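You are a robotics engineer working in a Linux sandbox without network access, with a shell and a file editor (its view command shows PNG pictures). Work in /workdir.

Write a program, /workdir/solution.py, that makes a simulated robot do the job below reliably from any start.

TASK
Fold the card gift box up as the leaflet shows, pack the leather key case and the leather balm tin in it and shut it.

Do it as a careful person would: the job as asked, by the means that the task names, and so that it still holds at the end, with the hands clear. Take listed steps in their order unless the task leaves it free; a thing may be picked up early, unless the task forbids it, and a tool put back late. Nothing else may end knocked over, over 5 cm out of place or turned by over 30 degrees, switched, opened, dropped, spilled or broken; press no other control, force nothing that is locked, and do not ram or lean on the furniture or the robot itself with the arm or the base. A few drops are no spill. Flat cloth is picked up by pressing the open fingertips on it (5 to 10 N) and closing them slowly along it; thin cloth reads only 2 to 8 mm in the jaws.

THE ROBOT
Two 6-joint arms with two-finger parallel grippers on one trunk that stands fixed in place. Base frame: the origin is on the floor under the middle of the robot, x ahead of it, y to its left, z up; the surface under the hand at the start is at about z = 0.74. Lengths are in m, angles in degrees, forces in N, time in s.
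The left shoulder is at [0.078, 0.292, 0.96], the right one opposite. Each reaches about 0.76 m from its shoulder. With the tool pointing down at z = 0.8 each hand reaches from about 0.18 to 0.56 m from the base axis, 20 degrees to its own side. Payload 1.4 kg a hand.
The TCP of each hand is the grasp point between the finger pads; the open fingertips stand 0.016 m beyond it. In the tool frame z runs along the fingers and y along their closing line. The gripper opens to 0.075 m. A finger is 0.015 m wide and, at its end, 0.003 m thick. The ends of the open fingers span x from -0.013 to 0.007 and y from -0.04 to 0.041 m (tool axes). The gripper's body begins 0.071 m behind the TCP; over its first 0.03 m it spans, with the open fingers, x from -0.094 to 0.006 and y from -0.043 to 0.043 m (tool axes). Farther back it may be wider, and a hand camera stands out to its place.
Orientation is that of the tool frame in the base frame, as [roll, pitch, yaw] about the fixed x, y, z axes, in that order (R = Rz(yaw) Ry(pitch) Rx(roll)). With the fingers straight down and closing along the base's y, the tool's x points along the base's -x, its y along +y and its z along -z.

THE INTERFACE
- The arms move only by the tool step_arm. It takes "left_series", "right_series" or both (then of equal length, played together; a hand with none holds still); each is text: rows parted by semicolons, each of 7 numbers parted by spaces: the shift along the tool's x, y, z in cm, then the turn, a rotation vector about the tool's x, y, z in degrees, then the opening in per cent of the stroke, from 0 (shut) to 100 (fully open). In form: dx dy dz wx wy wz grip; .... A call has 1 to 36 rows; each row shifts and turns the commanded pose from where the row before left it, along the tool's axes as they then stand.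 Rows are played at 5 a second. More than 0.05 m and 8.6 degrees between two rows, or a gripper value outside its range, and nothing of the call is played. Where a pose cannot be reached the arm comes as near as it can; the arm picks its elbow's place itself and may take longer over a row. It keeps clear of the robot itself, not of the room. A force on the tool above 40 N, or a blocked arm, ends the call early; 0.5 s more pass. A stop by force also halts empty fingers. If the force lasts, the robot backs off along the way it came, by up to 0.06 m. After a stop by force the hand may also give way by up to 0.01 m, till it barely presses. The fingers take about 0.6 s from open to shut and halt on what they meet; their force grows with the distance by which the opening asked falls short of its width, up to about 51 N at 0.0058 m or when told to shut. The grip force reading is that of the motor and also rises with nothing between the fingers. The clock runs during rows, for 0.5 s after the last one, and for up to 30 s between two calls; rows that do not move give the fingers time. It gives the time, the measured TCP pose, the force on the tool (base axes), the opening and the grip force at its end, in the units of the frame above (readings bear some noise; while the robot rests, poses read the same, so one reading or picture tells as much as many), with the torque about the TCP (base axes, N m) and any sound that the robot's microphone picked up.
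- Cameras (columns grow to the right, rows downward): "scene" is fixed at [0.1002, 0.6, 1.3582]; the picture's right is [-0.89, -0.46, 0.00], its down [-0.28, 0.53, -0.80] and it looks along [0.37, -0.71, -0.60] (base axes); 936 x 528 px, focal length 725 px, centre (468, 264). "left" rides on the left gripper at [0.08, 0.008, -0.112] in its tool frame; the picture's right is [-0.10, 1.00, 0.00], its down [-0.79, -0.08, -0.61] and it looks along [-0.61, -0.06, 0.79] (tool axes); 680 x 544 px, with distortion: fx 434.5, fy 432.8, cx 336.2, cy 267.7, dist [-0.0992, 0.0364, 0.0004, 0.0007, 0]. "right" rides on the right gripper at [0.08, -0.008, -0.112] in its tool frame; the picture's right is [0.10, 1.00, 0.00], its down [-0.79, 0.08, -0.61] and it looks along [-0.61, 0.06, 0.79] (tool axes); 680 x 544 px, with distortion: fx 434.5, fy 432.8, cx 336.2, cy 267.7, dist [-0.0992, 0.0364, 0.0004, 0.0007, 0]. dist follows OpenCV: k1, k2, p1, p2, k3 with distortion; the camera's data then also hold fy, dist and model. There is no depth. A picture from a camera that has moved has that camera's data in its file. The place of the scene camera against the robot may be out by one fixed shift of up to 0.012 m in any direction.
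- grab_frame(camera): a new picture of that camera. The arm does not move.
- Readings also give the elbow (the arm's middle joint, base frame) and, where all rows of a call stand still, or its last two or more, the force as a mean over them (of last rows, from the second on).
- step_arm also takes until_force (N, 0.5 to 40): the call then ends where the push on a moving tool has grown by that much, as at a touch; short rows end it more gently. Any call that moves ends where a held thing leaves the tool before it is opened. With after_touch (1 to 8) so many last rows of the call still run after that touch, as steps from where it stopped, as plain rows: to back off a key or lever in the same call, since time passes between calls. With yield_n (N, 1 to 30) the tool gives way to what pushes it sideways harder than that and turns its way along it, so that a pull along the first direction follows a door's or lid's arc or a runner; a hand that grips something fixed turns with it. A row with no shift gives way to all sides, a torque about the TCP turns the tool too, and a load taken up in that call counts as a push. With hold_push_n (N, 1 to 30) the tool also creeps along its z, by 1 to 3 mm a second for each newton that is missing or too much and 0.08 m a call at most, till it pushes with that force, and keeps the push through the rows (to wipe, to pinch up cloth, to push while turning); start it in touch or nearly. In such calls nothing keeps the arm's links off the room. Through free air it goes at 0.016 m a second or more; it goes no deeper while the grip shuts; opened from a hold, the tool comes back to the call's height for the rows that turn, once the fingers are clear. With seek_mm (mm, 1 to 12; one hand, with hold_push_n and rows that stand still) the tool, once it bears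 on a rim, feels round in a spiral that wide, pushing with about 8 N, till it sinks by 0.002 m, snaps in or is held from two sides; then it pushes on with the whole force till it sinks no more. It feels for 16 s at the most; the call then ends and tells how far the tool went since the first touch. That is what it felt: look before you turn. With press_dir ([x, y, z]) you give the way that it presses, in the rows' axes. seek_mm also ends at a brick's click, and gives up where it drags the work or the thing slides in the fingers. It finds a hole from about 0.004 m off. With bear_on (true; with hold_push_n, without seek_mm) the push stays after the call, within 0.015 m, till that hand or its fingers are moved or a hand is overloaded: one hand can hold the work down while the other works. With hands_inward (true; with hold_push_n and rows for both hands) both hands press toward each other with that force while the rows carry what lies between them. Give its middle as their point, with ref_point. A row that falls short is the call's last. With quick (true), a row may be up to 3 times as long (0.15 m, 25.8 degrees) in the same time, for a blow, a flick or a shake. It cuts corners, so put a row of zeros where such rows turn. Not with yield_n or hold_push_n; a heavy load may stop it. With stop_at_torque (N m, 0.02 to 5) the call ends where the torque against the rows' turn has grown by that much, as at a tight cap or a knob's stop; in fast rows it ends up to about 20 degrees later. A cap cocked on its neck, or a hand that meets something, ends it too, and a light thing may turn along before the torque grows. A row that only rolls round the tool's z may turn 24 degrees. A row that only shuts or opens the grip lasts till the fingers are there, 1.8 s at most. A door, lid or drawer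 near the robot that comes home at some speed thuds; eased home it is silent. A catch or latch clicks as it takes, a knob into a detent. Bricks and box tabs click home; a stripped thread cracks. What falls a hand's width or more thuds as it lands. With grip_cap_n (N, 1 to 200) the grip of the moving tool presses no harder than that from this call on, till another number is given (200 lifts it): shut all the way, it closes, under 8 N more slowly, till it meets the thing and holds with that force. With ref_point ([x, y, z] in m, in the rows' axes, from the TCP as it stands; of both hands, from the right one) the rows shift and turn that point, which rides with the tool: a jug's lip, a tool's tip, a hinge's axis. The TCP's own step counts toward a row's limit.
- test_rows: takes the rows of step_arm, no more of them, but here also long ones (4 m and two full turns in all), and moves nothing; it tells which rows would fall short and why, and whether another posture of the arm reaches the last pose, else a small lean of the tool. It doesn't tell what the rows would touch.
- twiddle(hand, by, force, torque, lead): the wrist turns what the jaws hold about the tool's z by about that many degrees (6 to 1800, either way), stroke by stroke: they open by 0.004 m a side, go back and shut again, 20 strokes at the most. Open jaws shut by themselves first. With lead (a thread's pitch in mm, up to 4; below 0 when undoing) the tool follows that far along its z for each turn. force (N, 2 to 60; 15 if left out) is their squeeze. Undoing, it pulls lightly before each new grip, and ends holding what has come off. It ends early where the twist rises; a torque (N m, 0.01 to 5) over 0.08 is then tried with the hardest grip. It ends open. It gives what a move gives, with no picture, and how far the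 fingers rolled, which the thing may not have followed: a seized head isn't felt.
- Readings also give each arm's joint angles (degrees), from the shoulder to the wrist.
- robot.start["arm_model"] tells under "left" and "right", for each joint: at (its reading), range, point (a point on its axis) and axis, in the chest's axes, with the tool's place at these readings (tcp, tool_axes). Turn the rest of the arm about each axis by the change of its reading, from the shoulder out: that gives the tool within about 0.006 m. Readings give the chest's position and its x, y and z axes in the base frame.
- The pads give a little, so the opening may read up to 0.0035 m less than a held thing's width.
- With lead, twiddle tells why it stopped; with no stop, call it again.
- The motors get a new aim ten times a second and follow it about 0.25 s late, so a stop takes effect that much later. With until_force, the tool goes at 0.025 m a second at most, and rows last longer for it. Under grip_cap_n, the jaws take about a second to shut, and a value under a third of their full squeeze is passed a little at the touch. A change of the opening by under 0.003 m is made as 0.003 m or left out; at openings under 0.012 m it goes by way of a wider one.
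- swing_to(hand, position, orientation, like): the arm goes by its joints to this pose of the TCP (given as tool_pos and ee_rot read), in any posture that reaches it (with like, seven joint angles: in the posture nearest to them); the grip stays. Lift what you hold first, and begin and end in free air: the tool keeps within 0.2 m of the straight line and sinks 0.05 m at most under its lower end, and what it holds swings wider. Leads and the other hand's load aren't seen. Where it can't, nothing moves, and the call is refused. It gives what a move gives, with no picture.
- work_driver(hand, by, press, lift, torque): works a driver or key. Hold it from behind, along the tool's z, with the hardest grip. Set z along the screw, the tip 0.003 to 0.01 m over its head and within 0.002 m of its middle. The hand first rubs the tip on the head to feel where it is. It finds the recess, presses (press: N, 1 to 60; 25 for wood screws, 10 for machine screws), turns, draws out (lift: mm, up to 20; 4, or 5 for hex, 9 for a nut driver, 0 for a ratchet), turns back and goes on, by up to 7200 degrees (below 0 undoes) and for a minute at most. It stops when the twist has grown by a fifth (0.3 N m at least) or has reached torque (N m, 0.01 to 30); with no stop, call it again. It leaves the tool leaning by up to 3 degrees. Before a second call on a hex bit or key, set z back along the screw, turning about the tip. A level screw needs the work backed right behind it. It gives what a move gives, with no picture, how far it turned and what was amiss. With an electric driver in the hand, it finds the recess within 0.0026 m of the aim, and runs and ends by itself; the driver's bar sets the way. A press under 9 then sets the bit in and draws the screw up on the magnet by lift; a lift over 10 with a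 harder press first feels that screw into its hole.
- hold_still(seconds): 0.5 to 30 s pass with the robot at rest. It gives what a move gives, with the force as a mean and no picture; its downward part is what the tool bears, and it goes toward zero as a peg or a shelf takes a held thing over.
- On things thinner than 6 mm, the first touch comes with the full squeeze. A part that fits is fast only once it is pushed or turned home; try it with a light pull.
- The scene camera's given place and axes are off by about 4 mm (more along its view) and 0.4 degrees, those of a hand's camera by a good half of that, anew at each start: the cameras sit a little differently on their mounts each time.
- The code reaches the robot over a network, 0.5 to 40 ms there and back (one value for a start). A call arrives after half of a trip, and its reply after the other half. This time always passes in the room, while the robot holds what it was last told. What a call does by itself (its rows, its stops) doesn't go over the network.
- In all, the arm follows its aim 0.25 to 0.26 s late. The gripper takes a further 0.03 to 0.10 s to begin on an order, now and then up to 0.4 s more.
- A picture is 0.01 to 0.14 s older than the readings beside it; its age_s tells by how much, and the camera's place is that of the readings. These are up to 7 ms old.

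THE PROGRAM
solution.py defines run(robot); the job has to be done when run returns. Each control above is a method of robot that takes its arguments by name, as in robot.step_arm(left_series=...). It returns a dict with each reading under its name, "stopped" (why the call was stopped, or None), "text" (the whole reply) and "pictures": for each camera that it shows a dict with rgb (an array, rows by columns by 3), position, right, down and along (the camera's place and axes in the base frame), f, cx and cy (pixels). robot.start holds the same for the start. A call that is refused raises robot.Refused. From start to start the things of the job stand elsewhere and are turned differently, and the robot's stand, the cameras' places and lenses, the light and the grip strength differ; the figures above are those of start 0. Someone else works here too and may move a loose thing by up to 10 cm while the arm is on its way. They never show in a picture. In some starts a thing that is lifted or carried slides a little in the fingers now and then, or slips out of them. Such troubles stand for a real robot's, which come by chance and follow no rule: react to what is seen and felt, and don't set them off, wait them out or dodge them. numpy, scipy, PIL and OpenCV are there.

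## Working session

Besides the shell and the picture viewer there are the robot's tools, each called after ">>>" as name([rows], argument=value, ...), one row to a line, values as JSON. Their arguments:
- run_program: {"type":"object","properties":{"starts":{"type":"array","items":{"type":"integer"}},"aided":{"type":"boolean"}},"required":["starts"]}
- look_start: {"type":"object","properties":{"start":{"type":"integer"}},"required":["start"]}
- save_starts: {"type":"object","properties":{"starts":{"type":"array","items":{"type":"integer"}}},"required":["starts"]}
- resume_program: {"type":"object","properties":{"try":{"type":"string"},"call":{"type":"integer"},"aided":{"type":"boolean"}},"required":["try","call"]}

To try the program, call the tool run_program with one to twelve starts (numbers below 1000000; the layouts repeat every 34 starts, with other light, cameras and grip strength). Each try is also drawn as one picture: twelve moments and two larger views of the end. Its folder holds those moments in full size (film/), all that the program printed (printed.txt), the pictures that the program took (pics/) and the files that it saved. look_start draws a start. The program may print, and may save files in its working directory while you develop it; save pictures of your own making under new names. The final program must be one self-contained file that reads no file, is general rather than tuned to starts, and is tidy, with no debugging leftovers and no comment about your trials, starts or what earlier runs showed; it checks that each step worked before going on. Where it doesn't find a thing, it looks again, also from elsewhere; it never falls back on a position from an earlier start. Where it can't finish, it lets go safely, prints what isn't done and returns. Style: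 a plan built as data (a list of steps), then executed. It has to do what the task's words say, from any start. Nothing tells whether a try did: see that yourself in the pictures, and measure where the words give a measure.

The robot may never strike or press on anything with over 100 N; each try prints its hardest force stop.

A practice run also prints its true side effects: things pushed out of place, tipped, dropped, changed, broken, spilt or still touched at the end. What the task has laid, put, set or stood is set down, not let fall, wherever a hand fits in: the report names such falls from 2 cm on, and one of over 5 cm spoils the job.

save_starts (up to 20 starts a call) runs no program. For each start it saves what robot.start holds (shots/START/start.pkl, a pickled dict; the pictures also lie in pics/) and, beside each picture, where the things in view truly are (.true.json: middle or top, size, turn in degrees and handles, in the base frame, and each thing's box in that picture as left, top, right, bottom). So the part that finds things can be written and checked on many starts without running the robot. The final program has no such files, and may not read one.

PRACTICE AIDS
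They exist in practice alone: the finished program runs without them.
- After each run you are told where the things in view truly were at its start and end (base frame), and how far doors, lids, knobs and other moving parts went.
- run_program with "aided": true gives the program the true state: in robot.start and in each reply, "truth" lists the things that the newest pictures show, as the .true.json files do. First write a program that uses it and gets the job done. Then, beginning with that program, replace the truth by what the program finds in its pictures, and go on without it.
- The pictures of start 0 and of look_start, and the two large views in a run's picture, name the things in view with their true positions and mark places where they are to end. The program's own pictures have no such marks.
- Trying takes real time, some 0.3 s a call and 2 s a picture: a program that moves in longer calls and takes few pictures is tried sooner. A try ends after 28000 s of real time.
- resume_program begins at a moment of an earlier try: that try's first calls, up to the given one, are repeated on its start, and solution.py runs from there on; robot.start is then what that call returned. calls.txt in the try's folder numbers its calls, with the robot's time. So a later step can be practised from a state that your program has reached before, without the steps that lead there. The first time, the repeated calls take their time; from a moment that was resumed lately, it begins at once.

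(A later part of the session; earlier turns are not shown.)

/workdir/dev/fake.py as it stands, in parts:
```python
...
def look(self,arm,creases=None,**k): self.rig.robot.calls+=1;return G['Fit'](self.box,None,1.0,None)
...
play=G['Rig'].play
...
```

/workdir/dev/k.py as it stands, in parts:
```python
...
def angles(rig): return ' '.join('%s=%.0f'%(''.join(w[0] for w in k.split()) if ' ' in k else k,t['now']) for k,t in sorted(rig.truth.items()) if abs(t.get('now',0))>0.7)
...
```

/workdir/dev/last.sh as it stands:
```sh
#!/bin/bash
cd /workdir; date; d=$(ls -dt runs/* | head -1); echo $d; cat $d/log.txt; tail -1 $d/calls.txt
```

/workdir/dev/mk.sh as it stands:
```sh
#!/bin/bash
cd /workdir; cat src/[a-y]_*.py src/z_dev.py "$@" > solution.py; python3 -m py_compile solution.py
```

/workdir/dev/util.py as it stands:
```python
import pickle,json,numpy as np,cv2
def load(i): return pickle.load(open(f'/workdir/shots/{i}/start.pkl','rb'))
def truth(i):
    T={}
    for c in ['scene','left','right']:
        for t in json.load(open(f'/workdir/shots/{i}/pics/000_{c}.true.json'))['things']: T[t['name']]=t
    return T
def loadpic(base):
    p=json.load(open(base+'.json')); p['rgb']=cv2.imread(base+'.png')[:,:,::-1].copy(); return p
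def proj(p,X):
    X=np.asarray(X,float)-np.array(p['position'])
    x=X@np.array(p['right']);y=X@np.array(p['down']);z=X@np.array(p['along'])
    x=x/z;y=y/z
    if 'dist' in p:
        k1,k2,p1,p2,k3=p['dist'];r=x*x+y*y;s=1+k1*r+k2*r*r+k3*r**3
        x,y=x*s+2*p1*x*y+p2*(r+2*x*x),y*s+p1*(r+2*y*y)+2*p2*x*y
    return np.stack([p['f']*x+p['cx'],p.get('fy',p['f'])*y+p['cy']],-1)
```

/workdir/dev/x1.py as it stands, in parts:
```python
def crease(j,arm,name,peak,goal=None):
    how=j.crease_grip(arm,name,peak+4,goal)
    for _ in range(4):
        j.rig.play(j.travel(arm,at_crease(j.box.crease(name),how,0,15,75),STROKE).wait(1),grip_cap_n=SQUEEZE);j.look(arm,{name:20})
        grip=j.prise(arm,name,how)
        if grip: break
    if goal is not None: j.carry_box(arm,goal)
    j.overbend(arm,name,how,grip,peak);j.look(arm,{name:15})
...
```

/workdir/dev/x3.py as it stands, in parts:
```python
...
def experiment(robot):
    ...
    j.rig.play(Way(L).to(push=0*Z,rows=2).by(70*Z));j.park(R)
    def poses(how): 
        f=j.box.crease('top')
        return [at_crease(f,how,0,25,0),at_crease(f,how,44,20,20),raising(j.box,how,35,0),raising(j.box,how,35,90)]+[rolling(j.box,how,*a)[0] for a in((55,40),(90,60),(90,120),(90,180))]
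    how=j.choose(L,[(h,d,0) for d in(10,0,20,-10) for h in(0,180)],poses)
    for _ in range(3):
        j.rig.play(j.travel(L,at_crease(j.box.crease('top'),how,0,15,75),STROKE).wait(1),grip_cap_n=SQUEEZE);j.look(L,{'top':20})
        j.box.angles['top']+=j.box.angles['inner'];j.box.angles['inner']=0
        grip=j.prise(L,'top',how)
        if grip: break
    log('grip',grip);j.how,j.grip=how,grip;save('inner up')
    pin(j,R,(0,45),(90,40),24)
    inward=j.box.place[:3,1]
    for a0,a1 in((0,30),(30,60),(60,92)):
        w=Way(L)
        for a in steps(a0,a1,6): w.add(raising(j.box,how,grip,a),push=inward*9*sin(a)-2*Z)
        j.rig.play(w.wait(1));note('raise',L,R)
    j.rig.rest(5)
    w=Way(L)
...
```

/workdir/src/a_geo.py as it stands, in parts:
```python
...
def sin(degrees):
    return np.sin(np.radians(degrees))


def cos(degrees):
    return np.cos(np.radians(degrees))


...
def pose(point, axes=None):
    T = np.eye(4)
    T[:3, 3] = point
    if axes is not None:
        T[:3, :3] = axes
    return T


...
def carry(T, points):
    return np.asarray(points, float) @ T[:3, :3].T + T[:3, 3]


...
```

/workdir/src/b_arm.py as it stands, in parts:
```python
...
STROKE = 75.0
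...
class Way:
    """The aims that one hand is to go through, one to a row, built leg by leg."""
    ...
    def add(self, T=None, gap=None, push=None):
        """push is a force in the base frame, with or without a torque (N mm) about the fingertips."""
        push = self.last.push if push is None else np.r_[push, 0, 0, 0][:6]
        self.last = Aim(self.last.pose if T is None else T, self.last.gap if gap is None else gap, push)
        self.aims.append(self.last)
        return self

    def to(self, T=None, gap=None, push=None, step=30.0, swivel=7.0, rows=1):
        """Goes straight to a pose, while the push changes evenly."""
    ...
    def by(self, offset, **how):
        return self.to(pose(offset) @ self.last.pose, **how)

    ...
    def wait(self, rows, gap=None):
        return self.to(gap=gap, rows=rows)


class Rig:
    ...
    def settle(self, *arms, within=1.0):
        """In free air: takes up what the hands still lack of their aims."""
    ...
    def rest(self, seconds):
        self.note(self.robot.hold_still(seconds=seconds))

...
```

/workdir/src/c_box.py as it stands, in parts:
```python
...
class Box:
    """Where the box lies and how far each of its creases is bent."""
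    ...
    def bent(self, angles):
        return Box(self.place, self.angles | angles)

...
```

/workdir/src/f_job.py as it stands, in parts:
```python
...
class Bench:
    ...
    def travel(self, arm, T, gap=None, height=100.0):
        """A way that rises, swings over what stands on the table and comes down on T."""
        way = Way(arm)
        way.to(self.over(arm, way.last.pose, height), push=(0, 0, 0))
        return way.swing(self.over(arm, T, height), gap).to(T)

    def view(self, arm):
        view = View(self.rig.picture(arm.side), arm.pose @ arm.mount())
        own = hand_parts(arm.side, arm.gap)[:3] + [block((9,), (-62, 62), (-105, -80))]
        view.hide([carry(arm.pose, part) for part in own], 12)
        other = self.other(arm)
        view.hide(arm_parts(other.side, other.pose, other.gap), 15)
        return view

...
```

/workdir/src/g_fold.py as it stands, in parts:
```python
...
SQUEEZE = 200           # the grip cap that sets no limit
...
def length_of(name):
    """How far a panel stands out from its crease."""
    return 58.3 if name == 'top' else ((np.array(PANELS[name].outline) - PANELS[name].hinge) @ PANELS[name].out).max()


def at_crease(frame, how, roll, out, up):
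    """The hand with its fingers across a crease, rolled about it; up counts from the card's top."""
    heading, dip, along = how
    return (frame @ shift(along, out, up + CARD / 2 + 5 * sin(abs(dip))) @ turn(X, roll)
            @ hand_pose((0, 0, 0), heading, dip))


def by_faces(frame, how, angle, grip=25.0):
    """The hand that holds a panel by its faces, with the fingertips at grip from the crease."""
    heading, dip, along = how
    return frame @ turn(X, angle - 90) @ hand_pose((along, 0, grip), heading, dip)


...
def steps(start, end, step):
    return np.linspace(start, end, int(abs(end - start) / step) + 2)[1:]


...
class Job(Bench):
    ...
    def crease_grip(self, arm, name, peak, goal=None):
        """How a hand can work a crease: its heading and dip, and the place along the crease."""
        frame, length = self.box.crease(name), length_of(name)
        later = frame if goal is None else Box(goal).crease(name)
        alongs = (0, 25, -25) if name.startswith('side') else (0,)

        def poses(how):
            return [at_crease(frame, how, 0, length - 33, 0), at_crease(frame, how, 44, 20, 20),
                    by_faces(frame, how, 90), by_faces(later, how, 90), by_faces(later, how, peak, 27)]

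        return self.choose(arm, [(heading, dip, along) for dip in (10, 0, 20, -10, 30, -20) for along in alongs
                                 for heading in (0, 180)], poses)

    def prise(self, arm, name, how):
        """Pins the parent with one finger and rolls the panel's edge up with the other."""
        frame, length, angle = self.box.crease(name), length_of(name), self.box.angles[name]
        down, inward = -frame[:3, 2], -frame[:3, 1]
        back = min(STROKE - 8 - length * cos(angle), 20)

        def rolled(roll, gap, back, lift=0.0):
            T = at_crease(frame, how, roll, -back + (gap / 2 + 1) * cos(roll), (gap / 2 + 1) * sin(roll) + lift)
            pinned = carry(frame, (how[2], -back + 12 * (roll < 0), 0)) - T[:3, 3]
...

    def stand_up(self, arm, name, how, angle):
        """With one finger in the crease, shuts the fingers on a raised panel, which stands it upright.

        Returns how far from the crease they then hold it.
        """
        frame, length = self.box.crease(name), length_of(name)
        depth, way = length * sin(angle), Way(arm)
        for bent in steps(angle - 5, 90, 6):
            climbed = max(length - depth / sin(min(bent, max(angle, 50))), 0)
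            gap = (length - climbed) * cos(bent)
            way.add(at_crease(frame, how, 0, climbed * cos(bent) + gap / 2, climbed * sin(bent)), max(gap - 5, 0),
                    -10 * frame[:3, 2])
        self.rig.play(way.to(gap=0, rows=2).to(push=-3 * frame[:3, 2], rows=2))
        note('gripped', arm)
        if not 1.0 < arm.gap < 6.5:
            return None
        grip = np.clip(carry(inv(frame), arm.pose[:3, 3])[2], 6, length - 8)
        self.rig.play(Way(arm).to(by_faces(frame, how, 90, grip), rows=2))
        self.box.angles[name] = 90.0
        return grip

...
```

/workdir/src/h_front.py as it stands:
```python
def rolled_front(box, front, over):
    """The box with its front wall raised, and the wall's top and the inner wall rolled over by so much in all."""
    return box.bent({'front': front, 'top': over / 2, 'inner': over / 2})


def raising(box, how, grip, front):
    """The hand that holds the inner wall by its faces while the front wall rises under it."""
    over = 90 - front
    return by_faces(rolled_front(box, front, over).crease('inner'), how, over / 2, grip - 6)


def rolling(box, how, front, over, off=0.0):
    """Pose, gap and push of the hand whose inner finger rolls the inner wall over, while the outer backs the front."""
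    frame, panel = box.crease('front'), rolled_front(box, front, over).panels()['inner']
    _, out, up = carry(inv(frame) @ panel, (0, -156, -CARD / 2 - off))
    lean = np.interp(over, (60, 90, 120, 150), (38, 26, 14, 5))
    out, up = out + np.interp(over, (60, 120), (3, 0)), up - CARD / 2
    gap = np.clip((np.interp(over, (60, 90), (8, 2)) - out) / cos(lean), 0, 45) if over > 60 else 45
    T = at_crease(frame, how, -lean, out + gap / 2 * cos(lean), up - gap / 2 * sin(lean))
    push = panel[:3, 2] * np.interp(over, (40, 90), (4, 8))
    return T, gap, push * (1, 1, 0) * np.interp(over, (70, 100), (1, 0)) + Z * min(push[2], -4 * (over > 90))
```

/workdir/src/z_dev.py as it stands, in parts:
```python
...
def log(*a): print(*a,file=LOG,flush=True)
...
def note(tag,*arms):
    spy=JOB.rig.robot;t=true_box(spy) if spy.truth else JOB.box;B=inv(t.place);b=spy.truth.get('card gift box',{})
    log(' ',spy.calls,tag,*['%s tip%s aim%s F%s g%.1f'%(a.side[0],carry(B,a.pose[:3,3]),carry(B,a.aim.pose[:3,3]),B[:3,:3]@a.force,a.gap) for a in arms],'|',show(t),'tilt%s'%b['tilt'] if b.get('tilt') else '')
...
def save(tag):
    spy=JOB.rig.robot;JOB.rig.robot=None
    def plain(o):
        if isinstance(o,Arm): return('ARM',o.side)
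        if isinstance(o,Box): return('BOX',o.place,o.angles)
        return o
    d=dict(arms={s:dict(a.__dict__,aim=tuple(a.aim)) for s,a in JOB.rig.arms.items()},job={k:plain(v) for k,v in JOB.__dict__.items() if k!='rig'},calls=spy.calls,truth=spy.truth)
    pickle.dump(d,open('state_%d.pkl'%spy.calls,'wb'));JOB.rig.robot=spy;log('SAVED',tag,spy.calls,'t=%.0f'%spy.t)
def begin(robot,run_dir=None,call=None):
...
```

View /workdir/runs/024_start9/film.png

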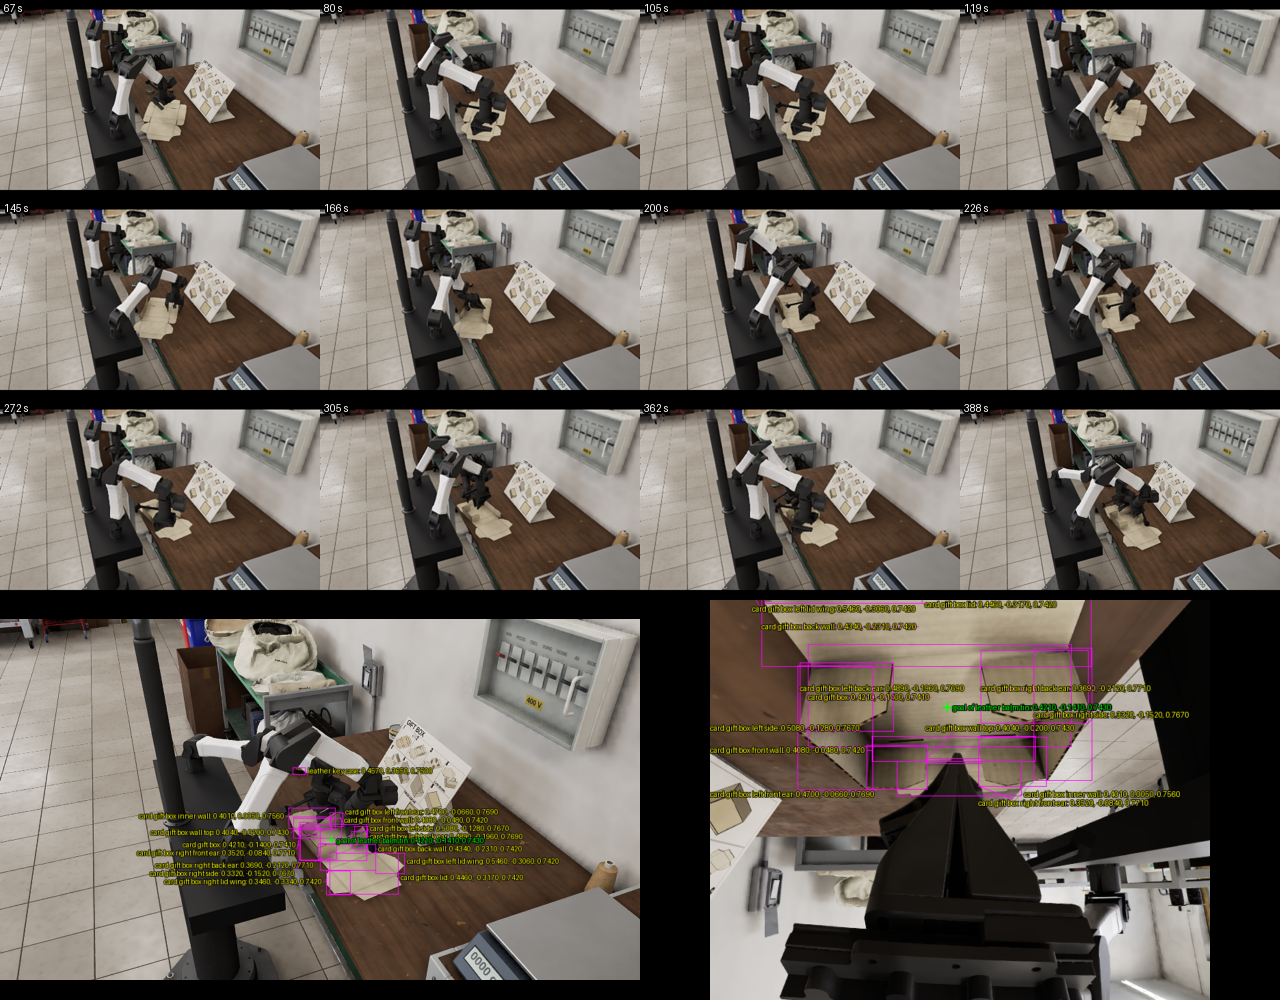

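```bash
cd /workdir && for f in e3 e4 e5 e6 e7 x2; do echo "--- $f"; cat dev/$f.py; done; for r in 020 021 022; do echo == $r; grep -E "pinched|prised|unrolled|gripped|STOP" runs/${r}_start9/log.txt | cut -c1-170 | head -12; done
```

```text
--- e3
def run(robot):
    import os
    log(os.getcwd(),os.path.exists('/workdir/dev/k.py'))
    rig=Rig(robot);do_calibration(rig);save(rig);B=rig.B
    W=lambda x,y,z:(B@[x/1000,y/1000,z/1000,1])[:3]
    D=lambda x,y,z:B[:3,:3]@[x,y,z]
    T=tool(W(0,30,30),D(0,0.4,-1),x=D(1,0,0))
    rig.play({'left':rig.sweep('left',shift([0,0,0.05])@T,0)});rig.play({'left':rig.line('left',T)});report(rig,'hover','left')
    for z in(10,6,4,2,0,-2,-4,-6,-8,-8):
        T=tool(W(0,30,z),D(0,0.4,-1),x=D(1,0,0));rig.play({'left':[(T,0)]*3});report(rig,z,'left')
    log(rig.reply['text'])
    save(rig)
    T=tool(W(0,300,30),D(0,-1,-1),y=D(0,1,-1))
    log(rig.arms['right'].joints_for(T),rig.arms['right'].joints_for(T@T_of([0,0,0],Rz(180))))
    rig.look('scene')
--- e4
def run(robot):
    rig=Rig(robot);restore(rig,'/workdir/runs/008_start18/state_58.pkl');W,D=frame_fns(rig.B)
    L=lambda z:tool(W(-40,-30,z),D(-0.25,0.35,-1),x=D(1,0,0))
    t=np.radians(42);g=20
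    def R(x,z):
        c=[tool(W(x,20,z),D(-np.sin(t),0,-np.cos(t)),y=np.array(D(np.cos(t),0,-np.sin(t)))*s,at=(0,s*(g/2000+0.002),0.015)) for s in(1,-1)]
        return c
    sp=[rig.arms['right'].joints_for(T) for T in R(152,0)];log(sp);k=int(np.argmax([x[1] for x in sp]));G=g/0.75
    rig.play({'left':rig.sweep('left',L(60),0),'right':rig.sweep('right',R(152,60)[k],G)})
    rig.play({'left':rig.line('left',L(10),step=.01),'right':rig.line('right',R(152,10)[k],step=.01)});report(rig,'hover','left');report(rig,'hover','right')
    rig.play({'left':rig.line('left',L(-25),step=.005),'right':rig.line('right',R(152,-6)[k],step=.003)});report(rig,'down','left');report(rig,'down','right')
    save(rig);rig.look('right')
    for x in(145,140,135,130,125,120,115,110):
        rig.play({'right':[(R(x,-6)[k],G)]*2});report(rig,x,'right')
    rig.look('right')
    for th in(5,10,15,20,30,40,50,60):
        u=np.radians(th);rig.play({'right':[(R(89+21*np.cos(u),45*np.sin(u)-6)[k],G)]*2});report(rig,th,'right')
        if th in(20,60): rig.look('right')
    rig.play({'right':rig.line('right',R(160,50)[k],step=.005)});rig.look('scene');report(rig,'off','right')
    save(rig)
--- e5
CHECK=False
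def run(robot):
    rig=Rig(robot);restore(rig,'/workdir/runs/011_start18/state_68.pkl');W,D=frame_fns(rig.B);s='right';a=rig.arms[s]
    H=240.5-3.9+7;L=43;back=24
    def P(phi,gap,z=1.5):
        u=np.radians(phi);y=np.array(D(0,np.cos(u),np.sin(u)));zz=np.array(D(0,np.sin(u),-np.cos(u)))
        sg=1 if np.cross(y,zz)[0]<0 else -1
        at=(0,-sg*(gap/2000+0.001),0.015)
        return tool(W(6,H-back,z),zz,y=sg*y,at=at),at
    g=74
    rig.play({s:rig.line(s,shift([0,0,0.04])@a.aim())});
    T,at=P(-2.4,g,40);rig.play({s:rig.sweep(s,T,g/.75)},grip_cap_n=200)
    T,at=P(-2.4,g,6);rig.play({s:rig.line(s,T,step=.01)});report(rig,'hover',s);rig.look(s)
    T,at=P(-2,g,1.5);F=np.array([0,0,-22.])
    rig.play({s:[(T,None,F*k/3,at) for k in(0,1,2,3,3,3,3)]});report(rig,'down',s)
    T,at=P(-2,68,1.5)
    rig.play({s:[(T,0,F,at)]*8},grip_cap_n=22);report(rig,'pinch',s);log(rig.reply[s+'_grip_force']);save(rig)
    def Q(th):
        u=np.radians(th);ex,ez=back+L*np.cos(u),L*np.sin(u)
        T,at=P(np.degrees(np.arctan2(ez,ex)),np.hypot(ex,ez)+1);return (T,0,F,at)
    for th in range(0,70,8):
        rig.play({s:[Q(th)]});report(rig,th,s);log(rig.reply[s+'_grip_force'])
        if th in(24,40): rig.look(s)
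    rig.look(s)
    save(rig);T=Q(65)[0]
    rig.play({s:[(T,90)]*3});report(rig,'open',s)
    rig.play({s:rig.line(s,shift([0,0,0.06])@T)});report(rig,'up',s)
    robot.hold_still(seconds=5);rig.look(s);report(rig,'up',s)
--- e6
CHECK=True
def run(robot):
    global CHECK
    rig=Rig(robot);restore(rig,'/workdir/runs/008_start18/state_58.pkl');W,D=frame_fns(rig.B);r=rig.arms['right']
    L=lambda z:tool(W(-35,-35,z),D(-0.2,0.35,-1),x=D(0.5,-1,0))
    t=np.radians(20)
    def R(x,z):
        return max([tool(W(x,20,z),D(-np.sin(t),0,-np.cos(t)),y=np.array(D(np.cos(t),0,-np.sin(t)))*s,at=(0,-s*0.0023,0.015)) for s in(1,-1)],key=lambda T:r.joints_for(T)[1])
    log(r.joints_for(R(140,0)),r.joints_for(R(45,5)),rig.arms['left'].joints_for(L(0)))
    rig.play({'left':rig.sweep('left',L(60),0),'right':rig.sweep('right',R(146,60),0)})
    rig.play({'left':rig.line('left',L(6),step=.01),'right':rig.line('right',R(146,6),step=.01)});report(rig,'hover','left');report(rig,'hover','right')
    CHECK=False
    Fh=np.array([0,0,-18.]);N=10
    rig.play({'left':[(L(1.5),0,Fh*k/3) for k in(0,1,2,3,3,3)],'right':[(R(143,0),0),(R(140,-0.5),0),(R(138,-0.5),0,D(-1,0,-2))]});report(rig,'down','left');report(rig,'down','right')
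    rig.look('right')
    def arc(th,N,M,rad=51.5):
        u=np.radians(th);e=np.array([np.cos(u),0,np.sin(u)]);n=np.array([-np.sin(u),0,np.cos(u)]);p=np.array([86.5,0,0])+rad*e-1.2*n
        F=D(*(-N*e+M/rad*1000*n));return (R(p[0],p[2]),0,F),(L(1.5),0,Fh-0.6*F*[1,1,0])
    def go(seq):
        rig.play({'right':[a for a,b in seq],'left':[b for a,b in seq]});report(rig,'go','right')
    go([arc(0,N*k/3,-0.08) for k in(1,2,3,3)]);report(rig,'','left');save(rig)
    for th in(0,4,8,12,16,20,25,30,40): go([arc(th,N,min(0.2,0.05+th*0.012))])
    rig.play({'right':rig.line('right',R(150,30),step=.01),'left':[(L(1.5),0,Fh)]});rig.look('right');report(rig,'off','right');report(rig,'','left')
    save(rig)
    def arc2(th,rad=45):
        u=np.radians(th);e=np.array([np.cos(u),0,np.sin(u)]);n=np.array([-np.sin(u),0,np.cos(u)]);p=np.array([86.5,0,0])+rad*e-1.5*n
        F=D(*(4*n));return (R(p[0],p[2]),0,F),(L(1.5),0,Fh-0.6*F*[1,1,0])
    rig.play({'right':rig.line('right',R(142,2),step=.01)})
    go([arc(th,5,0.1) for th in(12,12,16,20,25,30)]);go([arc(th,4,0.2) for th in range(35,95,5)])
    rig.look('right');save(rig)
    rig.play({'right':rig.line('right',R(140,55),step=.01),'left':[(L(1.5),0,Fh)]});report(rig,'off','right')
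--- e7
CHECK=False
def run(robot):
    rig=Rig(robot);restore(rig,'/workdir/runs/016_start18/state_106.pkl');W,D=frame_fns(rig.B);s='right';a=rig.arms[s]
    def hinge(): return 240.5-3.9+(-0.043-rig.truth['card gift box']['centre'][1])*1000
    def now(): return rig.truth['lid flap']['now']
    def G(th,r=17,z=0):
        u=np.radians(th);e=np.array([0,np.cos(u),np.sin(u)]);p=np.array([6,hinge(),z])+r*e
        return tool(W(*p),D(*-e),x=[-1,0,0] if 0 else D(1,0,0))
    F=np.array([0,0,-6.])
    def go(th0,th1,g=0):
        n=max(1,int(abs(th1-th0)/7));rig.play({s:[(G(th0+(th1-th0)*(i+1)/n),g,F) for i in range(n)]},grip_cap_n=200);report(rig,th1,s)
    for peak,t,back in((90,10,70),(90,20,70),(90,30,75),(120,10,90),(120,20,90),(120,30,90)):
        go(now(),peak);robot.hold_still(seconds=t);go(peak,back);rig.play({s:[(G(back),35)]*3});report(rig,'REST',s)
        if t==30: robot.hold_still(seconds=10);rig.play({s:[(G(back),35)]});report(rig,'REST',s)
        rig.play({s:[(G(now()),35)]*2+[(G(now()),0)]*3});report(rig,'grip',s)
--- x2
import re
def experiment(robot):
    j=begin(robot,'019_start9',37);L,R=j.left,j.right;j.leaflet_x=620;rng=np.random.default_rng(0);out=[]
    def row(A,B,g):
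        D=inv(A@shift(z=-15))@B@shift(z=-15);return ' '.join('%.4f'%v for v in np.r_[untwist(D)*[.1,.1,.1,1,1,1],g])
    h=lambda a,p:hand_pose(p,bearing(*(shoulder(a.side)-p)[:2])+rng.uniform(-110,110),rng.uniform(-25,35),rng.uniform(-30,30))
    for n in range(14):
        while 1:
            c=np.array([rng.uniform(350,430),rng.uniform(-80,20),830]);B=h(R,c)
            if j.room(R,B)>20: break
        g=[0,100*(n%2)];j.rig.play(Way(R).swing(B,g[1]*.75).wait(3));B=R.read;k=0
        while k<20:
            d=turn(Z,rng.uniform(-50,50))[:3,:3]@Y;A=h(L,c+d*300+Z*rng.uniform(-30,60));g[0]=rng.choice([0,100])
            PA=[pose(-d*9*k)@A for k in range(30)]
            if min(L.joints_for(PA[k])[1] for k in(0,15,29))<8 or j.room(L,PA[0])<15: continue
            q0,q1=solve_joints('left',L.told)[0],solve_joints('left',A)[0]
            S=[L.told]+[link_poses('left',q0+(q1-q0)*k/6)[-1] for k in range(1,6)]+PA
            t=robot.test_rows(left_series='; '.join(row(u,v,g[0]) for u,v in zip(S,S[1:])))['text'];out.append((PA,B,list(g),t));k+=1
    pickle.dump(out,open('probe.pkl','wb'))
== 020
== 021
== 022
  59 pinched r tip[107.5   5.8   0.2] aim[103.7  -0.1   1.8] F[ 4.3  2.  23.9] g66.3 | 413.2 -27.6 149.2  
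   STOP 60 stopped in row 10 (right hand): the held thing left the tool; the commanded pose is now the measured one
  60 prised r tip[109.4   4.6  24.8] aim[108.5   4.8  24.7] F[-1.  -2.2 20.8] g47.6 | 418.8 -32.0 148.8 s+=20 
  65 gripped r tip[99.1  2.5 31.9] aim[116.2  12.5   7.2] F[ 2.7  6.3 21.5] g3.9 | 450.0 -42.0 147.0 s+=77 
  77 pinched r tip[-100.8   -0.2   -3.9] aim[-102.1   -0.5    1. ] F[-4.1 -3.3 19.3] g65.1 | 449.6 -45.0 148.7 s+=84 fe+=-4 be+=-4 
  78 prised r tip[-98.8   1.   12.5] aim[-106.1    0.3   20.8] F[ 3.8  2.7 26. ] g47.2 | 445.2 -42.8 149.4 s+=83 fe+=-4 be+=-4 s-=16 
  83 gripped r tip[-124.     0.1    2.5] aim[-112.7   -2.7    6.4] F[-5.9 -6.1  0.7] g0.0 | 426.4 -35.4 149.8 ba=1 s+=83 fe+=-3 be+=-4 s-=5 w-=1 tilt5
```

```bash
cd /workdir && python3 - <<'EOF'
import re
s=open('src/g_fold.py').read()
a=s.index("    def prise(self");b=s.index("    def stand_up(self")
s=s[:a]+'''    def prise(self, arm, name, how, most_roll=40.0):
        """Pins the parent with one finger and rolls the panel's edge up with the other, till it stays raised."""
        frame, length = self.box.crease(name), length_of(name)
        down, inward, wide = -frame[:3, 2], -frame[:3, 1], min(length + 22, STROKE)

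        def rolled(roll, gap, back, lift=0.0):
            T = at_crease(frame, how, roll, -back + (gap / 2 + 1) * cos(roll), (gap / 2 + 1) * sin(roll) + lift)
            pinned = carry(frame, (how[2], -back + 12 * (roll < 0), 0)) - T[:3, 3]
            push = 22 * down + 3 * inward
            return T, np.r_[push, np.cross(pinned, push)]

        back = 8.0
        self.rig.play(Way(arm).to(rolled(-2.3, wide, back, 25)[0], wide).to(rolled(-2.3, wide, back, 6)[0], step=8))
        self.rig.settle(arm)
        T, push = rolled(-2.3, wide, back)
        self.rig.play(Way(arm).to(T, step=4).to(push=push, rows=3).wait(2))
        for _ in range(5):
            span = length * cos(self.box.angles[name])
            T, push = rolled(-2.3, back + span, back)
            self.rig.play(Way(arm).to(T, 0, push, rows=3).wait(3), grip_cap_n=13)
            note('pinched', arm)
            way, first = Way(arm), np.clip(arm.gap - span, 1, 20)
            for share in steps(0, 1, 7 / most_roll):
                back = first + (1 - first) * share
                T, push = rolled(most_roll * share, span + back, back)
                way.add(T, span + back - 8, push)
            self.rig.play(way.wait(1), grip_cap_n=24)
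            note('prised', arm)
            self.rig.rest(2)
            note('held', arm)
            way = Way(arm)
            for roll in steps(most_roll, -2.3, 7):
                T, push = rolled(roll, length + 12, back)
                way.add(T, length + 12, push * 0.7)
            self.rig.play(way.wait(1), grip_cap_n=SQUEEZE)
            note('unrolled', arm)
            self.look(arm, {name: 15, 'top': 5}, spread=(4, 1.5))
            if self.box.angles[name] + self.box.angles['top'] > 25:
                break
        return self.stand_up(arm, name, how, self.box.angles[name] + self.box.angles['top'])

'''+s[b:]
s=s.replace("return 58.3 if name == 'top' else ((","return 51.3 if name == 'inner' else ((")
s=s.replace("        frame, length = self.box.crease(name), length_of(name)\n        depth, way","        frame, length = Box(self.box.place).crease(name), length_of(name)\n        depth, way")
open('src/g_fold.py','w').write(s)
s=open('dev/x3.py').read()
a=s.index("    def poses(how)");b=s.index("    log('grip'")
s=s[:a]+'''    how=(180,10,0)
    j.rig.play(j.travel(L,at_crease(j.box.crease('inner'),how,0,15,75),STROKE).wait(1),grip_cap_n=SQUEEZE);j.look(L,{'inner':20})
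    grip=j.prise(L,'inner',how,28)
    if not grip: return
'''+s[b:]
open('dev/x3.py','w').write(s)
s=open('src/h_front.py').read()
s=s.replace("over / 2, grip - 6)","over / 2, grip)")
open('src/h_front.py','w').write(s)
EOF
dev/mk.sh dev/x3.py && python3 dev/fake.py 9
```

```text
grip 43.3
SAVED inner up 172 t=54
SAVED front raised 180 t=74
SAVED front 190 t=91
```

>>> resume_program(try="023_start9", call=139, aided=true)

```text
start 9: the program ran to its end; ended at 430 s after 53 calls; force stops 0; side effects: none; picture: runs/025_start9/film.png
truly, at the start (base frame, m): card gift box middle [0.448, -0.058, 0.741], turned 148.0 degrees; leather key case middle [0.567, 0.209, 0.75], turned -21.0 degrees; card gift box inside top [0.447, -0.059, 0.743], turned 148.0 degrees; leather balm tin middle [0.443, 0.249, 0.75], turned -82.0 degrees; card gift box lid flap middle [0.311, -0.28, 0.741], turned to 0.0 degrees (shut 90.0, open 0.0); card gift box left lid wing middle [0.438, -0.266, 0.741], turned to 0.0 degrees (shut 90.0, open 0.0); card gift box lid middle [0.354, -0.21, 0.741], turned to -0.0 degrees (shut 90.0, open 0.0); card gift box right lid wing middle [0.267, -0.16, 0.741], turned to 0.0 degrees (shut 90.0, open 0.0); card gift box back wall middle [0.4, -0.136, 0.741], turned to -0.0 degrees (shut 90.0, open 0.0); card gift box left back ear middle [0.495, -0.195, 0.741], turned to 0.0 degrees (shut 90.0, open 0.0); card gift box right back ear middle [0.305, -0.077, 0.741], turned to 0.0 degrees (shut 90.0, open 0.0)
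truly, at the end (base frame, m): card gift box middle [0.399, -0.06, 0.742], turned -171.0 degrees; leather key case middle [0.457, 0.365, 0.75], turned -41.0 degrees; card gift box inside top [0.399, -0.062, 0.743], turned -171.0 degrees; leather balm tin middle [0.359, 0.377, 0.75], turned -82.0 degrees; card gift box inner wall middle [0.387, 0.017, 0.801], turned to 72.4 degrees (shut 90.0, open 0.0); card gift box wall top middle [0.384, 0.037, 0.785], turned to 24.5 degrees (shut 90.0, open 0.0); card gift box left back ear middle [0.468, -0.115, 0.769], turned to 86.1 degrees (shut 90.0, open 0.0); card gift box back wall middle [0.413, -0.152, 0.742], turned to 0.1 degrees (shut 90.0, open 0.0); card gift box right back ear middle [0.35, -0.133, 0.769], turned to 87.8 degrees (shut 90.0, open 0.0); card gift box front wall middle [0.386, 0.021, 0.762], turned to 51.9 degrees (shut 90.0, open 0.0); card gift box right front ear middle [0.331, -0.006, 0.769], turned to 87.7 degrees (shut 90.0, open 0.0); card gift box left front ear middle [0.447, 0.013, 0.769], turned to 85.7 degrees (shut 90.0, open 0.0); card gift box lid middle [0.427, -0.237, 0.742], turned to -0.1 degrees (shut 90.0, open 0.0); card gift box left side middle [0.486, -0.047, 0.767], turned to 86.4 degrees (shut 90.0, open 0.0); card gift box right side middle [0.312, -0.074, 0.767], turned to 86.0 degrees (shut 90.0, open 0.0); card gift box left lid wing middle [0.527, -0.225, 0.742], turned to 0.1 degrees (shut 90.0, open 0.0)
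truly, parts that move: card gift box lid flap turns from 90 (shut) to 0 (open) degrees: 0 at the start, 0 to 0.1 on the way, 0.1 at the end; card gift box left lid wing turns from 90 (shut) to 0 (open) degrees: 0 at the start, 0 to 0.1 on the way, 0.1 at the end; card gift box lid turns from 90 (shut) to 0 (open) degrees: -0 at the start, -0.1 to 0.1 on the way, -0.1 at the end; card gift box right lid wing turns from 90 (shut) to 0 (open) degrees: 0 at the start, 0 to 0.1 on the way, 0.1 at the end; card gift box back wall turns from 90 (shut) to 0 (open) degrees: -0 at the start, -0 to 0.2 on the way, 0.1 at the end; card gift box left back ear turns from 90 (shut) to 0 (open) degrees: 0 at the start, 0 to 87.1 on the way, 86.1 at the end; card gift box right back ear turns from 90 (shut) to 0 (open) degrees: 0 at the start, 0 to 88.8 on the way, 87.8 at the end; card gift box inner wall turns from 90 (shut) to 0 (open) degrees: 0.4 at the start, 0.3 to 123.3 on the way, 72.4 at the end
```

```bash
cd /workdir && dev/last.sh | sed 's/s+=.*be-=[0-9]*/~/'
```

```text
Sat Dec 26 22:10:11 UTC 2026
runs/025_start9
  143 look l 0.92 398.5 -50.2 189.8  | true 399.0 -49.4 190.3 
  147 pinched l tip[   3.7 -145.6   -2.2] aim[  -0.3 -143.     0.5] F[ 0.5 -3.7 21.7] g58.1 | 398.0 -45.4 190.3 to=1 ~ 
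  148 prised l tip[   2.7 -144.5   10.5] aim[  -0.6 -145.5   14.5] F[ 0.1 -6.5 19.6] g45.2 | 398.0 -47.4 190.3 to=5 in=26 ~ 
  149 held l tip[   2.5 -144.5   10.5] aim[  -0.6 -145.5   14.5] F[-1.  -3.2 19.4] g44.9 | 398.0 -47.4 190.3 to=5 in=27 ~ 
  150 unrolled l tip[  12.  -159.8   -1.2] aim[  -0.6 -154.     0.4] F[-1.3  0.1 15. ] g62.8 | 398.0 -47.4 190.3 to=-2 in=6 ~ 
  151 look l 0.66 393.7 -49.5 189.9 to=-4 in=8 | true 398.0 -47.4 190.3 to=-2 in=6
  152 pinched l tip[  12.1 -152.    -2.3] aim[  -0.5 -147.5    0.6] F[ 0.1 -4.4 22.6] g45.2 | 398.0 -46.6 190.3 fr=-1 to=-2 in=6 ~ 
  153 prised l tip[  10.8 -144.9   10.3] aim[  -0.5 -144.5   14.4] F[ 1.4 -5.1 19.9] g44.5 | 398.0 -46.6 190.3 to=2 in=32 ~ 
  154 held l tip[  10.8 -144.9   10.3] aim[  -0.5 -144.5   14.4] F[ 0.8 -3.9 20.1] g44.5 | 398.0 -46.6 190.3 to=2 in=32 ~ 
  155 unrolled l tip[  11.4 -159.8   -1.3] aim[  -0.5 -153.2    0.4] F[-1.1 -0.9 15.3] g63.2 | 398.0 -46.6 190.3 to=-2 in=8 ~ 
  156 look l 0.66 393.7 -48.9 190.0 to=-6 in=12 | true 398.0 -46.6 190.3 to=-2 in=8
  157 pinched l tip[  10.9 -152.3   -2.4] aim[  -0.9 -147.     0.6] F[-0.1 -4.  22. ] g44.9 | 398.0 -46.2 190.5 fr=-1 to=-2 in=8 ~ 
  158 prised l tip[  10.  -144.9   10.2] aim[  -0.9 -144.    14.4] F[ 0.5 -4.5 20.5] g44.5 | 398.0 -46.2 190.5 to=1 in=32 ~ 
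  159 held l tip[  10.4 -145.    10.2] aim[  -0.4 -144.2   14.4] F[ 0.1 -4.1 19.6] g44.5 | 398.0 -46.4 190.3 to=1 in=32 ~ 
  160 unrolled l tip[  10.4 -159.6   -1.1] aim[  -0.9 -152.8    0.4] F[-1.3 -1.2 15.2] g63.2 | 398.0 -46.2 190.5 to=-2 in=9 ~ 
  161 look l 0.65 393.6 -48.6 190.0 to=-7 in=13 | true 398.0 -46.2 190.5 to=-2 in=9
  162 pinched l tip[  10.2 -152.    -2.3] aim[  -1.  -146.     0.6] F[-0.5 -3.7 22.8] g45.2 | 398.0 -45.2 190.6 fr=-1 to=-3 in=9 ~ 
  163 prised l tip[  10.2 -144.7   10.4] aim[  -0.3 -143.2   14.4] F[ 0.9 -3.4 20.4] g44.5 | 398.0 -45.4 190.3 to=1 in=33 ~ 
  164 held l tip[  10.2 -144.7   10.4] aim[  -0.3 -143.2   14.4] F[ 0.1 -4.  19.9] g44.5 | 398.0 -45.4 190.3 to=1 in=33 ~ 
  165 unrolled l tip[  11.4 -159.7   -1.5] aim[  -0.3 -152.     0.4] F[-1.3 -1.4 15.9] g63.2 | 398.0 -45.4 190.3 to=-2 in=9 ~ 
  166 look l 0.66 393.5 -47.7 190.0 to=-7 in=14 | true 398.0 -45.4 190.3 to=-2 in=9
  167 pinched l tip[  10.4 -151.9   -2.2] aim[  -0.9 -145.6    0.6] F[-0.2 -4.3 22.7] g44.9 | 398.0 -44.8 190.6 fr=-1 to=-3 in=9 ~ 
  168 prised l tip[   9.9 -144.4   10.3] aim[  -0.9 -142.6   14.3] F[ 0.9 -4.1 20.3] g44.5 | 398.0 -44.8 190.6 to=1 in=32 ~ 
  169 held l tip[   9.9 -144.3   10.3] aim[  -0.9 -142.6   14.3] F[ 0.1 -4.1 19.6] g44.5 | 398.0 -44.8 190.6 to=1 in=32 ~ 
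  170 unrolled l tip[  11.6 -159.7   -1.4] aim[  -0.9 -151.4    0.4] F[-0.9 -2.3 16.6] g63.2 | 398.0 -44.8 190.6 to=-2 in=9 ~ 
  171 look l 0.60 394.8 -47.0 190.1 to=-7 in=13 | true 398.0 -44.8 190.6 to=-2 in=9
  172 gripped l tip[   9.1 -142.1   42.9] aim[   1.6 -130.4   45.7] F[ 0.7 -3.1  5.5] g3.1 | 397.8 -50.8 189.3 to=9 in=61 ~ 
grip 42.859242895615694
SAVED inner up 173 t=389
  176 holding r tip[ 1.9 42.2  0.7] aim[-2.2 38.9  4.7] F[ 1.6 -1.1 22.6] g0.0 | 397.8 -51.0 189.3 to=6 in=70 ~ 
  177 raise l tip[   8.4 -119.5   69.3] aim[   1.4 -120.2   74.4] F[ 2.5 -6.8 -3.8] g2.0 r tip[ 2.3 42.1  0.5] aim[-2.2 38.9  4.7] F[ 1.2 -0.5 22.7] g0.0 | 397.8 -51.0 189.3 fr=22 to=8 in=60 ~ 
  178 raise l tip[  8.4 -98.1  91.8] aim[  0.9 -99.9  93.8] F[ 0.7 -5.1  0.8] g2.0 r tip[ 2.2 42.1  0.5] aim[-2.2 38.9  4.7] F[ 1.8 -2.1 21.6] g0.0 | 397.8 -51.0 189.3 fr=51 to=4 in=41 ~ 
  179 raise l tip[  8.6 -58.8 103.9] aim[  0.2 -70.7 100.8] F[ 2.  -7.   1.8] g2.3 r tip[ 2.2 42.1  0.5] aim[-2.2 38.9  4.7] F[ 2.2 -1.8 23.1] g0.0 | 397.8 -51.0 189.3 fr=90 to=-2 in=10 ~ 
  181 released l tip[  10.4 -101.3  137.6] aim[  8.7 -99.7 138.1] F[-1.6  2.6 -1.4] g45.2 r tip[ 2.3 42.2  0.4] aim[-2.2 38.9  4.7] F[ 1.7 -1.  23. ] g0.0 | 397.8 -51.0 189.3 fr=50 to=1 in=32 ~ 
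  182 look l 0.60 396.0 -58.2 191.2 fr=-25 to=2 in=115 | true 397.8 -51.0 189.3 fr=50 to=1 in=32
SAVED front raised 182 t=412
  183 behind l tip[   1.4 -146.7   58.9] aim[   0.  -145.6   61.7] F[-0.2  0.1  3.1] g45.2 | 397.8 -51.0 189.3 fr=50 to=1 in=32 ~ 
  184 pushed l tip[  2.1 -65.7  71. ] aim[  0.  -69.5  72. ] F[ 2.2 -3.   1.3] g45.2 r tip[ 2.4 42.1  0.4] aim[-2.2 38.9  4.7] F[ 1.3 -0.4 22.8] g0.0 | 397.8 -51.0 189.3 fr=88 to=4 in=41 ~ 
  185 roll55 l tip[  2.6 -55.6  61.4] aim[  0.  -59.1  63.5] F[ 0.2 -2.2  3.5] g45.6 r tip[ 2.4 42.1  0.4] aim[-2.2 38.9  4.7] F[ 0.9 -1.5 22.6] g0.0 | 397.8 -51.0 189.3 fr=90 to=7 in=54 ~ 
  186 roll90 l tip[  3.6 -59.9  34.6] aim[  0.  -50.   49.3] F[ 2.1 -0.3  4.1] g42.9 r tip[ 2.4 42.1  0.4] aim[-2.2 38.9  4.7] F[ 1.3 -1.5 23.5] g0.0 | 397.8 -51.0 189.3 fr=88 to=12 in=108 ~ 
  187 roll120 l tip[  4.4 -54.   27.6] aim[  0.  -50.5  36.4] F[ 1.9 -2.6  2.6] g37.1 r tip[ 2.4 42.1  0.4] aim[-2.2 38.9  4.7] F[ 1.9 -1.7 22.8] g0.0 | 397.8 -51.0 189.3 fr=90 to=10 in=121 ~ 
  188 roll150 l tip[  4.  -55.7  24.5] aim[  0.  -55.6  26. ] F[ 1.3 -1.8  4.1] g27.3 r tip[ 2.4 42.1  0.4] aim[-2.2 38.9  4.7] F[ 1.5 -0.7 22.7] g0.0 | 397.8 -51.0 189.3 fr=90 to=24 in=121 ~ 
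  189 roll180 l tip[  3.9 -63.3  23.3] aim[  0.  -63.3  19.9] F[-1.3  3.9  5.4] g12.5 r tip[ 2.4 42.1  0.3] aim[-2.2 38.9  4.7] F[ 1.3 -0.4 23.2] g0.0 | 397.8 -51.0 189.3 fr=90 to=47 in=123 ~ 
  190 squeezed l tip[  3.8 -64.8  22.9] aim[  0.  -63.3  19.9] F[0.8 2.1 5.5] g9.7 r tip[ 2.5 42.1  0.4] aim[-2.2 38.9  4.7] F[ 1.4 -1.  23.1] g0.0 | 397.8 -51.0 189.3 fr=90 to=53 in=123 ~ 
  191 free l tip[  3.5 -73.3  99.8] aim[  0.2 -72.7  99.9] F[ 4.  -4.9 -1.5] g39.8 r tip[-5.1 77.6 69.1] aim[-4.3 80.8 66. ] F[ 6.8 -0.7 -0.1] g0.0 | 399.0 -60.4 188.9 fr=52 to=24 in=73 ~ 
  192 look l 0.28 391.5 -56.6 189.5 fr=50 to=1 in=32 | true 399.0 -60.4 188.9 fr=52 to=24 in=72
SAVED front 192 t=430
192 430.2 s grab_frame
```

```bash
cd /workdir && python3 - <<'EOF'
s=open('src/h_front.py').read()
s=s.replace("    return box.bent({'front': front, 'top': over / 2, 'inner': over / 2})","    inner = min(0.85 * over, 120)\n    return box.bent({'front': front, 'top': over - inner, 'inner': inner})")
s=s.replace("    return by_faces(rolled_front(box, front, over).crease('inner'), how, over / 2, grip)","    box = rolled_front(box, front, over)\n    return by_faces(box.crease('inner'), how, box.angles['inner'], grip)")
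s=s.replace("(40, 90), (4, 8))","(40, 90), (3, 5))")
open('src/h_front.py','w').write(s)
EOF
cat > dev/x4.py <<'EOF'
def experiment(robot):
    j=begin(robot,'025_start9',182);L,R=j.left,j.right;how=j.how
    f0,o0=j.box.angles['front'],j.box.angles['top']+j.box.angles['inner']
    T,g,p=rolling(j.box,how,f0,o0,18)
    j.rig.play(Way(L).by(10*Z).to(pose(50*Z)@T,g).to(T))
    w=Way(L).to(rolling(j.box,how,f0,o0)[0],step=8)
    for s in steps(0,1,.15): w.add(*rolling(j.box,how,f0+(90-f0)*s,o0))
    def roll(w,a,b):
        for x in steps(a,b,7): w.add(*rolling(j.box,how,90,x))
        j.rig.play(w.wait(1));note('roll%d'%b,L)
    roll(w,o0,120);roll(Way(L),120,178)
    j.rig.play(Way(L).to(gap=0,rows=5));note('squeezed',L);save('squeezed')
    j.rig.rest(10);note('held',L)
    for k in range(2):
        roll(Way(L),170,120);roll(Way(L),120,150);roll(Way(L),150,178);j.rig.play(Way(L).to(gap=0,rows=5));note('squeezed',L)
    for F in(15,30):
        j.rig.play(Way(L).to(push=-F*Z,rows=3).wait(2));note('down%d'%F,L)
    f=j.box.crease('front')
    for r in(0,6,12,18,24):
        j.rig.play(Way(L).to(at_crease(f,how,r,-3.5,20),push=-12*Z,rows=2).wait(2));note('tilt%d'%r,L)
    j.rig.play(Way(L).to(at_crease(f,how,0,-3.5,20),push=-5*Z,rows=3).wait(2));note('back',L)
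    j.rig.play(Way(L).to(gap=20,rows=3));note('eased',L);j.view(R);j.view(L)
EOF
dev/mk.sh dev/x4.py && python3 dev/fake.py 9
```

```text
SAVED squeezed 186 t=12
   !! 198 experiment (85, 'left', 1, 4) (-14, 1, 4)
   !! 199 experiment (66, 'left', 1, 4) (-31, 1, 4)
   !! 200 experiment (46, 'left', 1, 4) (-38, 1, 4)
   !! 201 experiment (22, 'left', 1, 4) (-41, 1, 4)
   !! 202 experiment (46, 'left', 0, 6) (-38, 0, 6)
Traceback (most recent call last):
  File "solution.py", line 1163, in run
    try: experiment(robot)
         ~~~~~~~~~~^^^^^^^
  File "solution.py", line 1186, in experiment
    j.rig.play(Way(L).to(gap=20,rows=3));note('eased',L);j.view(R);j.view(L)
                                                         ~~~~~~^^^
  File "solution.py", line 1129, in view
    pickle.dump(dict(view={k:x for k,x in v.__dict__.items() if k!='light'},true=(t.place,t.angles),prior=(self.box.place,dict(self.box.angles)) if self.box else None,fresh=list(spy.fresh)),open('views/%03d.pkl'%spy.calls,'wb'))
                                                                                                                                                                             ~~~~^^^^^^^^^^^
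TypeError: 'function' object is not iterable
```

>>> resume_program(try="025_start9", call=182, aided=true)

```text
start 9: the program ran to its end; ended at 464 s after 24 calls; force stops 1, the hardest at 40 N; side effects: order box is still touched; order box front is still touched; order box inner is still touched; picture: runs/026_start9/film.png
truly, at the start (base frame, m): card gift box middle [0.448, -0.058, 0.741], turned 148.0 degrees; leather key case middle [0.567, 0.209, 0.75], turned -21.0 degrees; card gift box inside top [0.447, -0.059, 0.743], turned 148.0 degrees; leather balm tin middle [0.443, 0.249, 0.75], turned -82.0 degrees; card gift box lid flap middle [0.311, -0.28, 0.741], turned to 0.0 degrees (shut 90.0, open 0.0); card gift box left lid wing middle [0.438, -0.266, 0.741], turned to 0.0 degrees (shut 90.0, open 0.0); card gift box lid middle [0.354, -0.21, 0.741], turned to -0.0 degrees (shut 90.0, open 0.0); card gift box right lid wing middle [0.267, -0.16, 0.741], turned to 0.0 degrees (shut 90.0, open 0.0); card gift box back wall middle [0.4, -0.136, 0.741], turned to -0.0 degrees (shut 90.0, open 0.0); card gift box left back ear middle [0.495, -0.195, 0.741], turned to 0.0 degrees (shut 90.0, open 0.0); card gift box right back ear middle [0.305, -0.077, 0.741], turned to 0.0 degrees (shut 90.0, open 0.0)
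truly, at the end (base frame, m): card gift box middle [0.397, -0.047, 0.742], turned -171.0 degrees; leather key case middle [0.457, 0.365, 0.75], turned -41.0 degrees; card gift box inside top [0.398, -0.049, 0.743], turned -171.0 degrees; card gift box front wall middle [0.387, 0.019, 0.767], turned to 89.4 degrees (shut 90.0, open 0.0); card gift box inner wall middle [0.388, 0.007, 0.773], turned to 114.7 degrees (shut 90.0, open 0.0); card gift box wall top middle [0.387, 0.016, 0.795], turned to 50.4 degrees (shut 90.0, open 0.0); card gift box back wall middle [0.412, -0.138, 0.741], turned to 0.1 degrees (shut 90.0, open 0.0); card gift box right front ear middle [0.33, 0.006, 0.768], turned to 89.6 degrees (shut 90.0, open 0.0); card gift box left back ear middle [0.466, -0.102, 0.767], turned to 86.2 degrees (shut 90.0, open 0.0); card gift box right back ear middle [0.35, -0.12, 0.767], turned to 88.0 degrees (shut 90.0, open 0.0); card gift box left front ear middle [0.444, 0.025, 0.768], turned to 89.6 degrees (shut 90.0, open 0.0); card gift box left side middle [0.483, -0.033, 0.767], turned to 89.1 degrees (shut 90.0, open 0.0); card gift box right side middle [0.312, -0.061, 0.767], turned to 89.1 degrees (shut 90.0, open 0.0); card gift box lid middle [0.426, -0.224, 0.741], turned to 0.0 degrees (shut 90.0, open 0.0); card gift box left lid wing middle [0.527, -0.211, 0.742], turned to 0.1 degrees (shut 90.0, open 0.0); card gift box right lid wing middle [0.327, -0.243, 0.742], turned to 0.1 degrees (shut 90.0, open 0.0)
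truly, parts that move: card gift box lid flap turns from 90 (shut) to 0 (open) degrees: 0 at the start, 0 to 0.1 on the way, 0.1 at the end; card gift box left lid wing turns from 90 (shut) to 0 (open) degrees: 0 at the start, 0 to 0.1 on the way, 0.1 at the end; card gift box lid turns from 90 (shut) to 0 (open) degrees: -0 at the start, -0.1 to 0.1 on the way, 0 at the end; card gift box right lid wing turns from 90 (shut) to 0 (open) degrees: 0 at the start, 0 to 0.1 on the way, 0.1 at the end; card gift box back wall turns from 90 (shut) to 0 (open) degrees: -0 at the start, -0 to 3.6 on the way, 0.1 at the end; card gift box left back ear turns from 90 (shut) to 0 (open) degrees: 0 at the start, 0 to 87.1 on the way, 86.2 at the end; card gift box right back ear turns from 90 (shut) to 0 (open) degrees: 0 at the start, 0 to 88.8 on the way, 88 at the end; card gift box inner wall turns from 90 (shut) to 0 (open) degrees: 0.4 at the start, 0.3 to 124.3 on the way, 114.7 at the end
```

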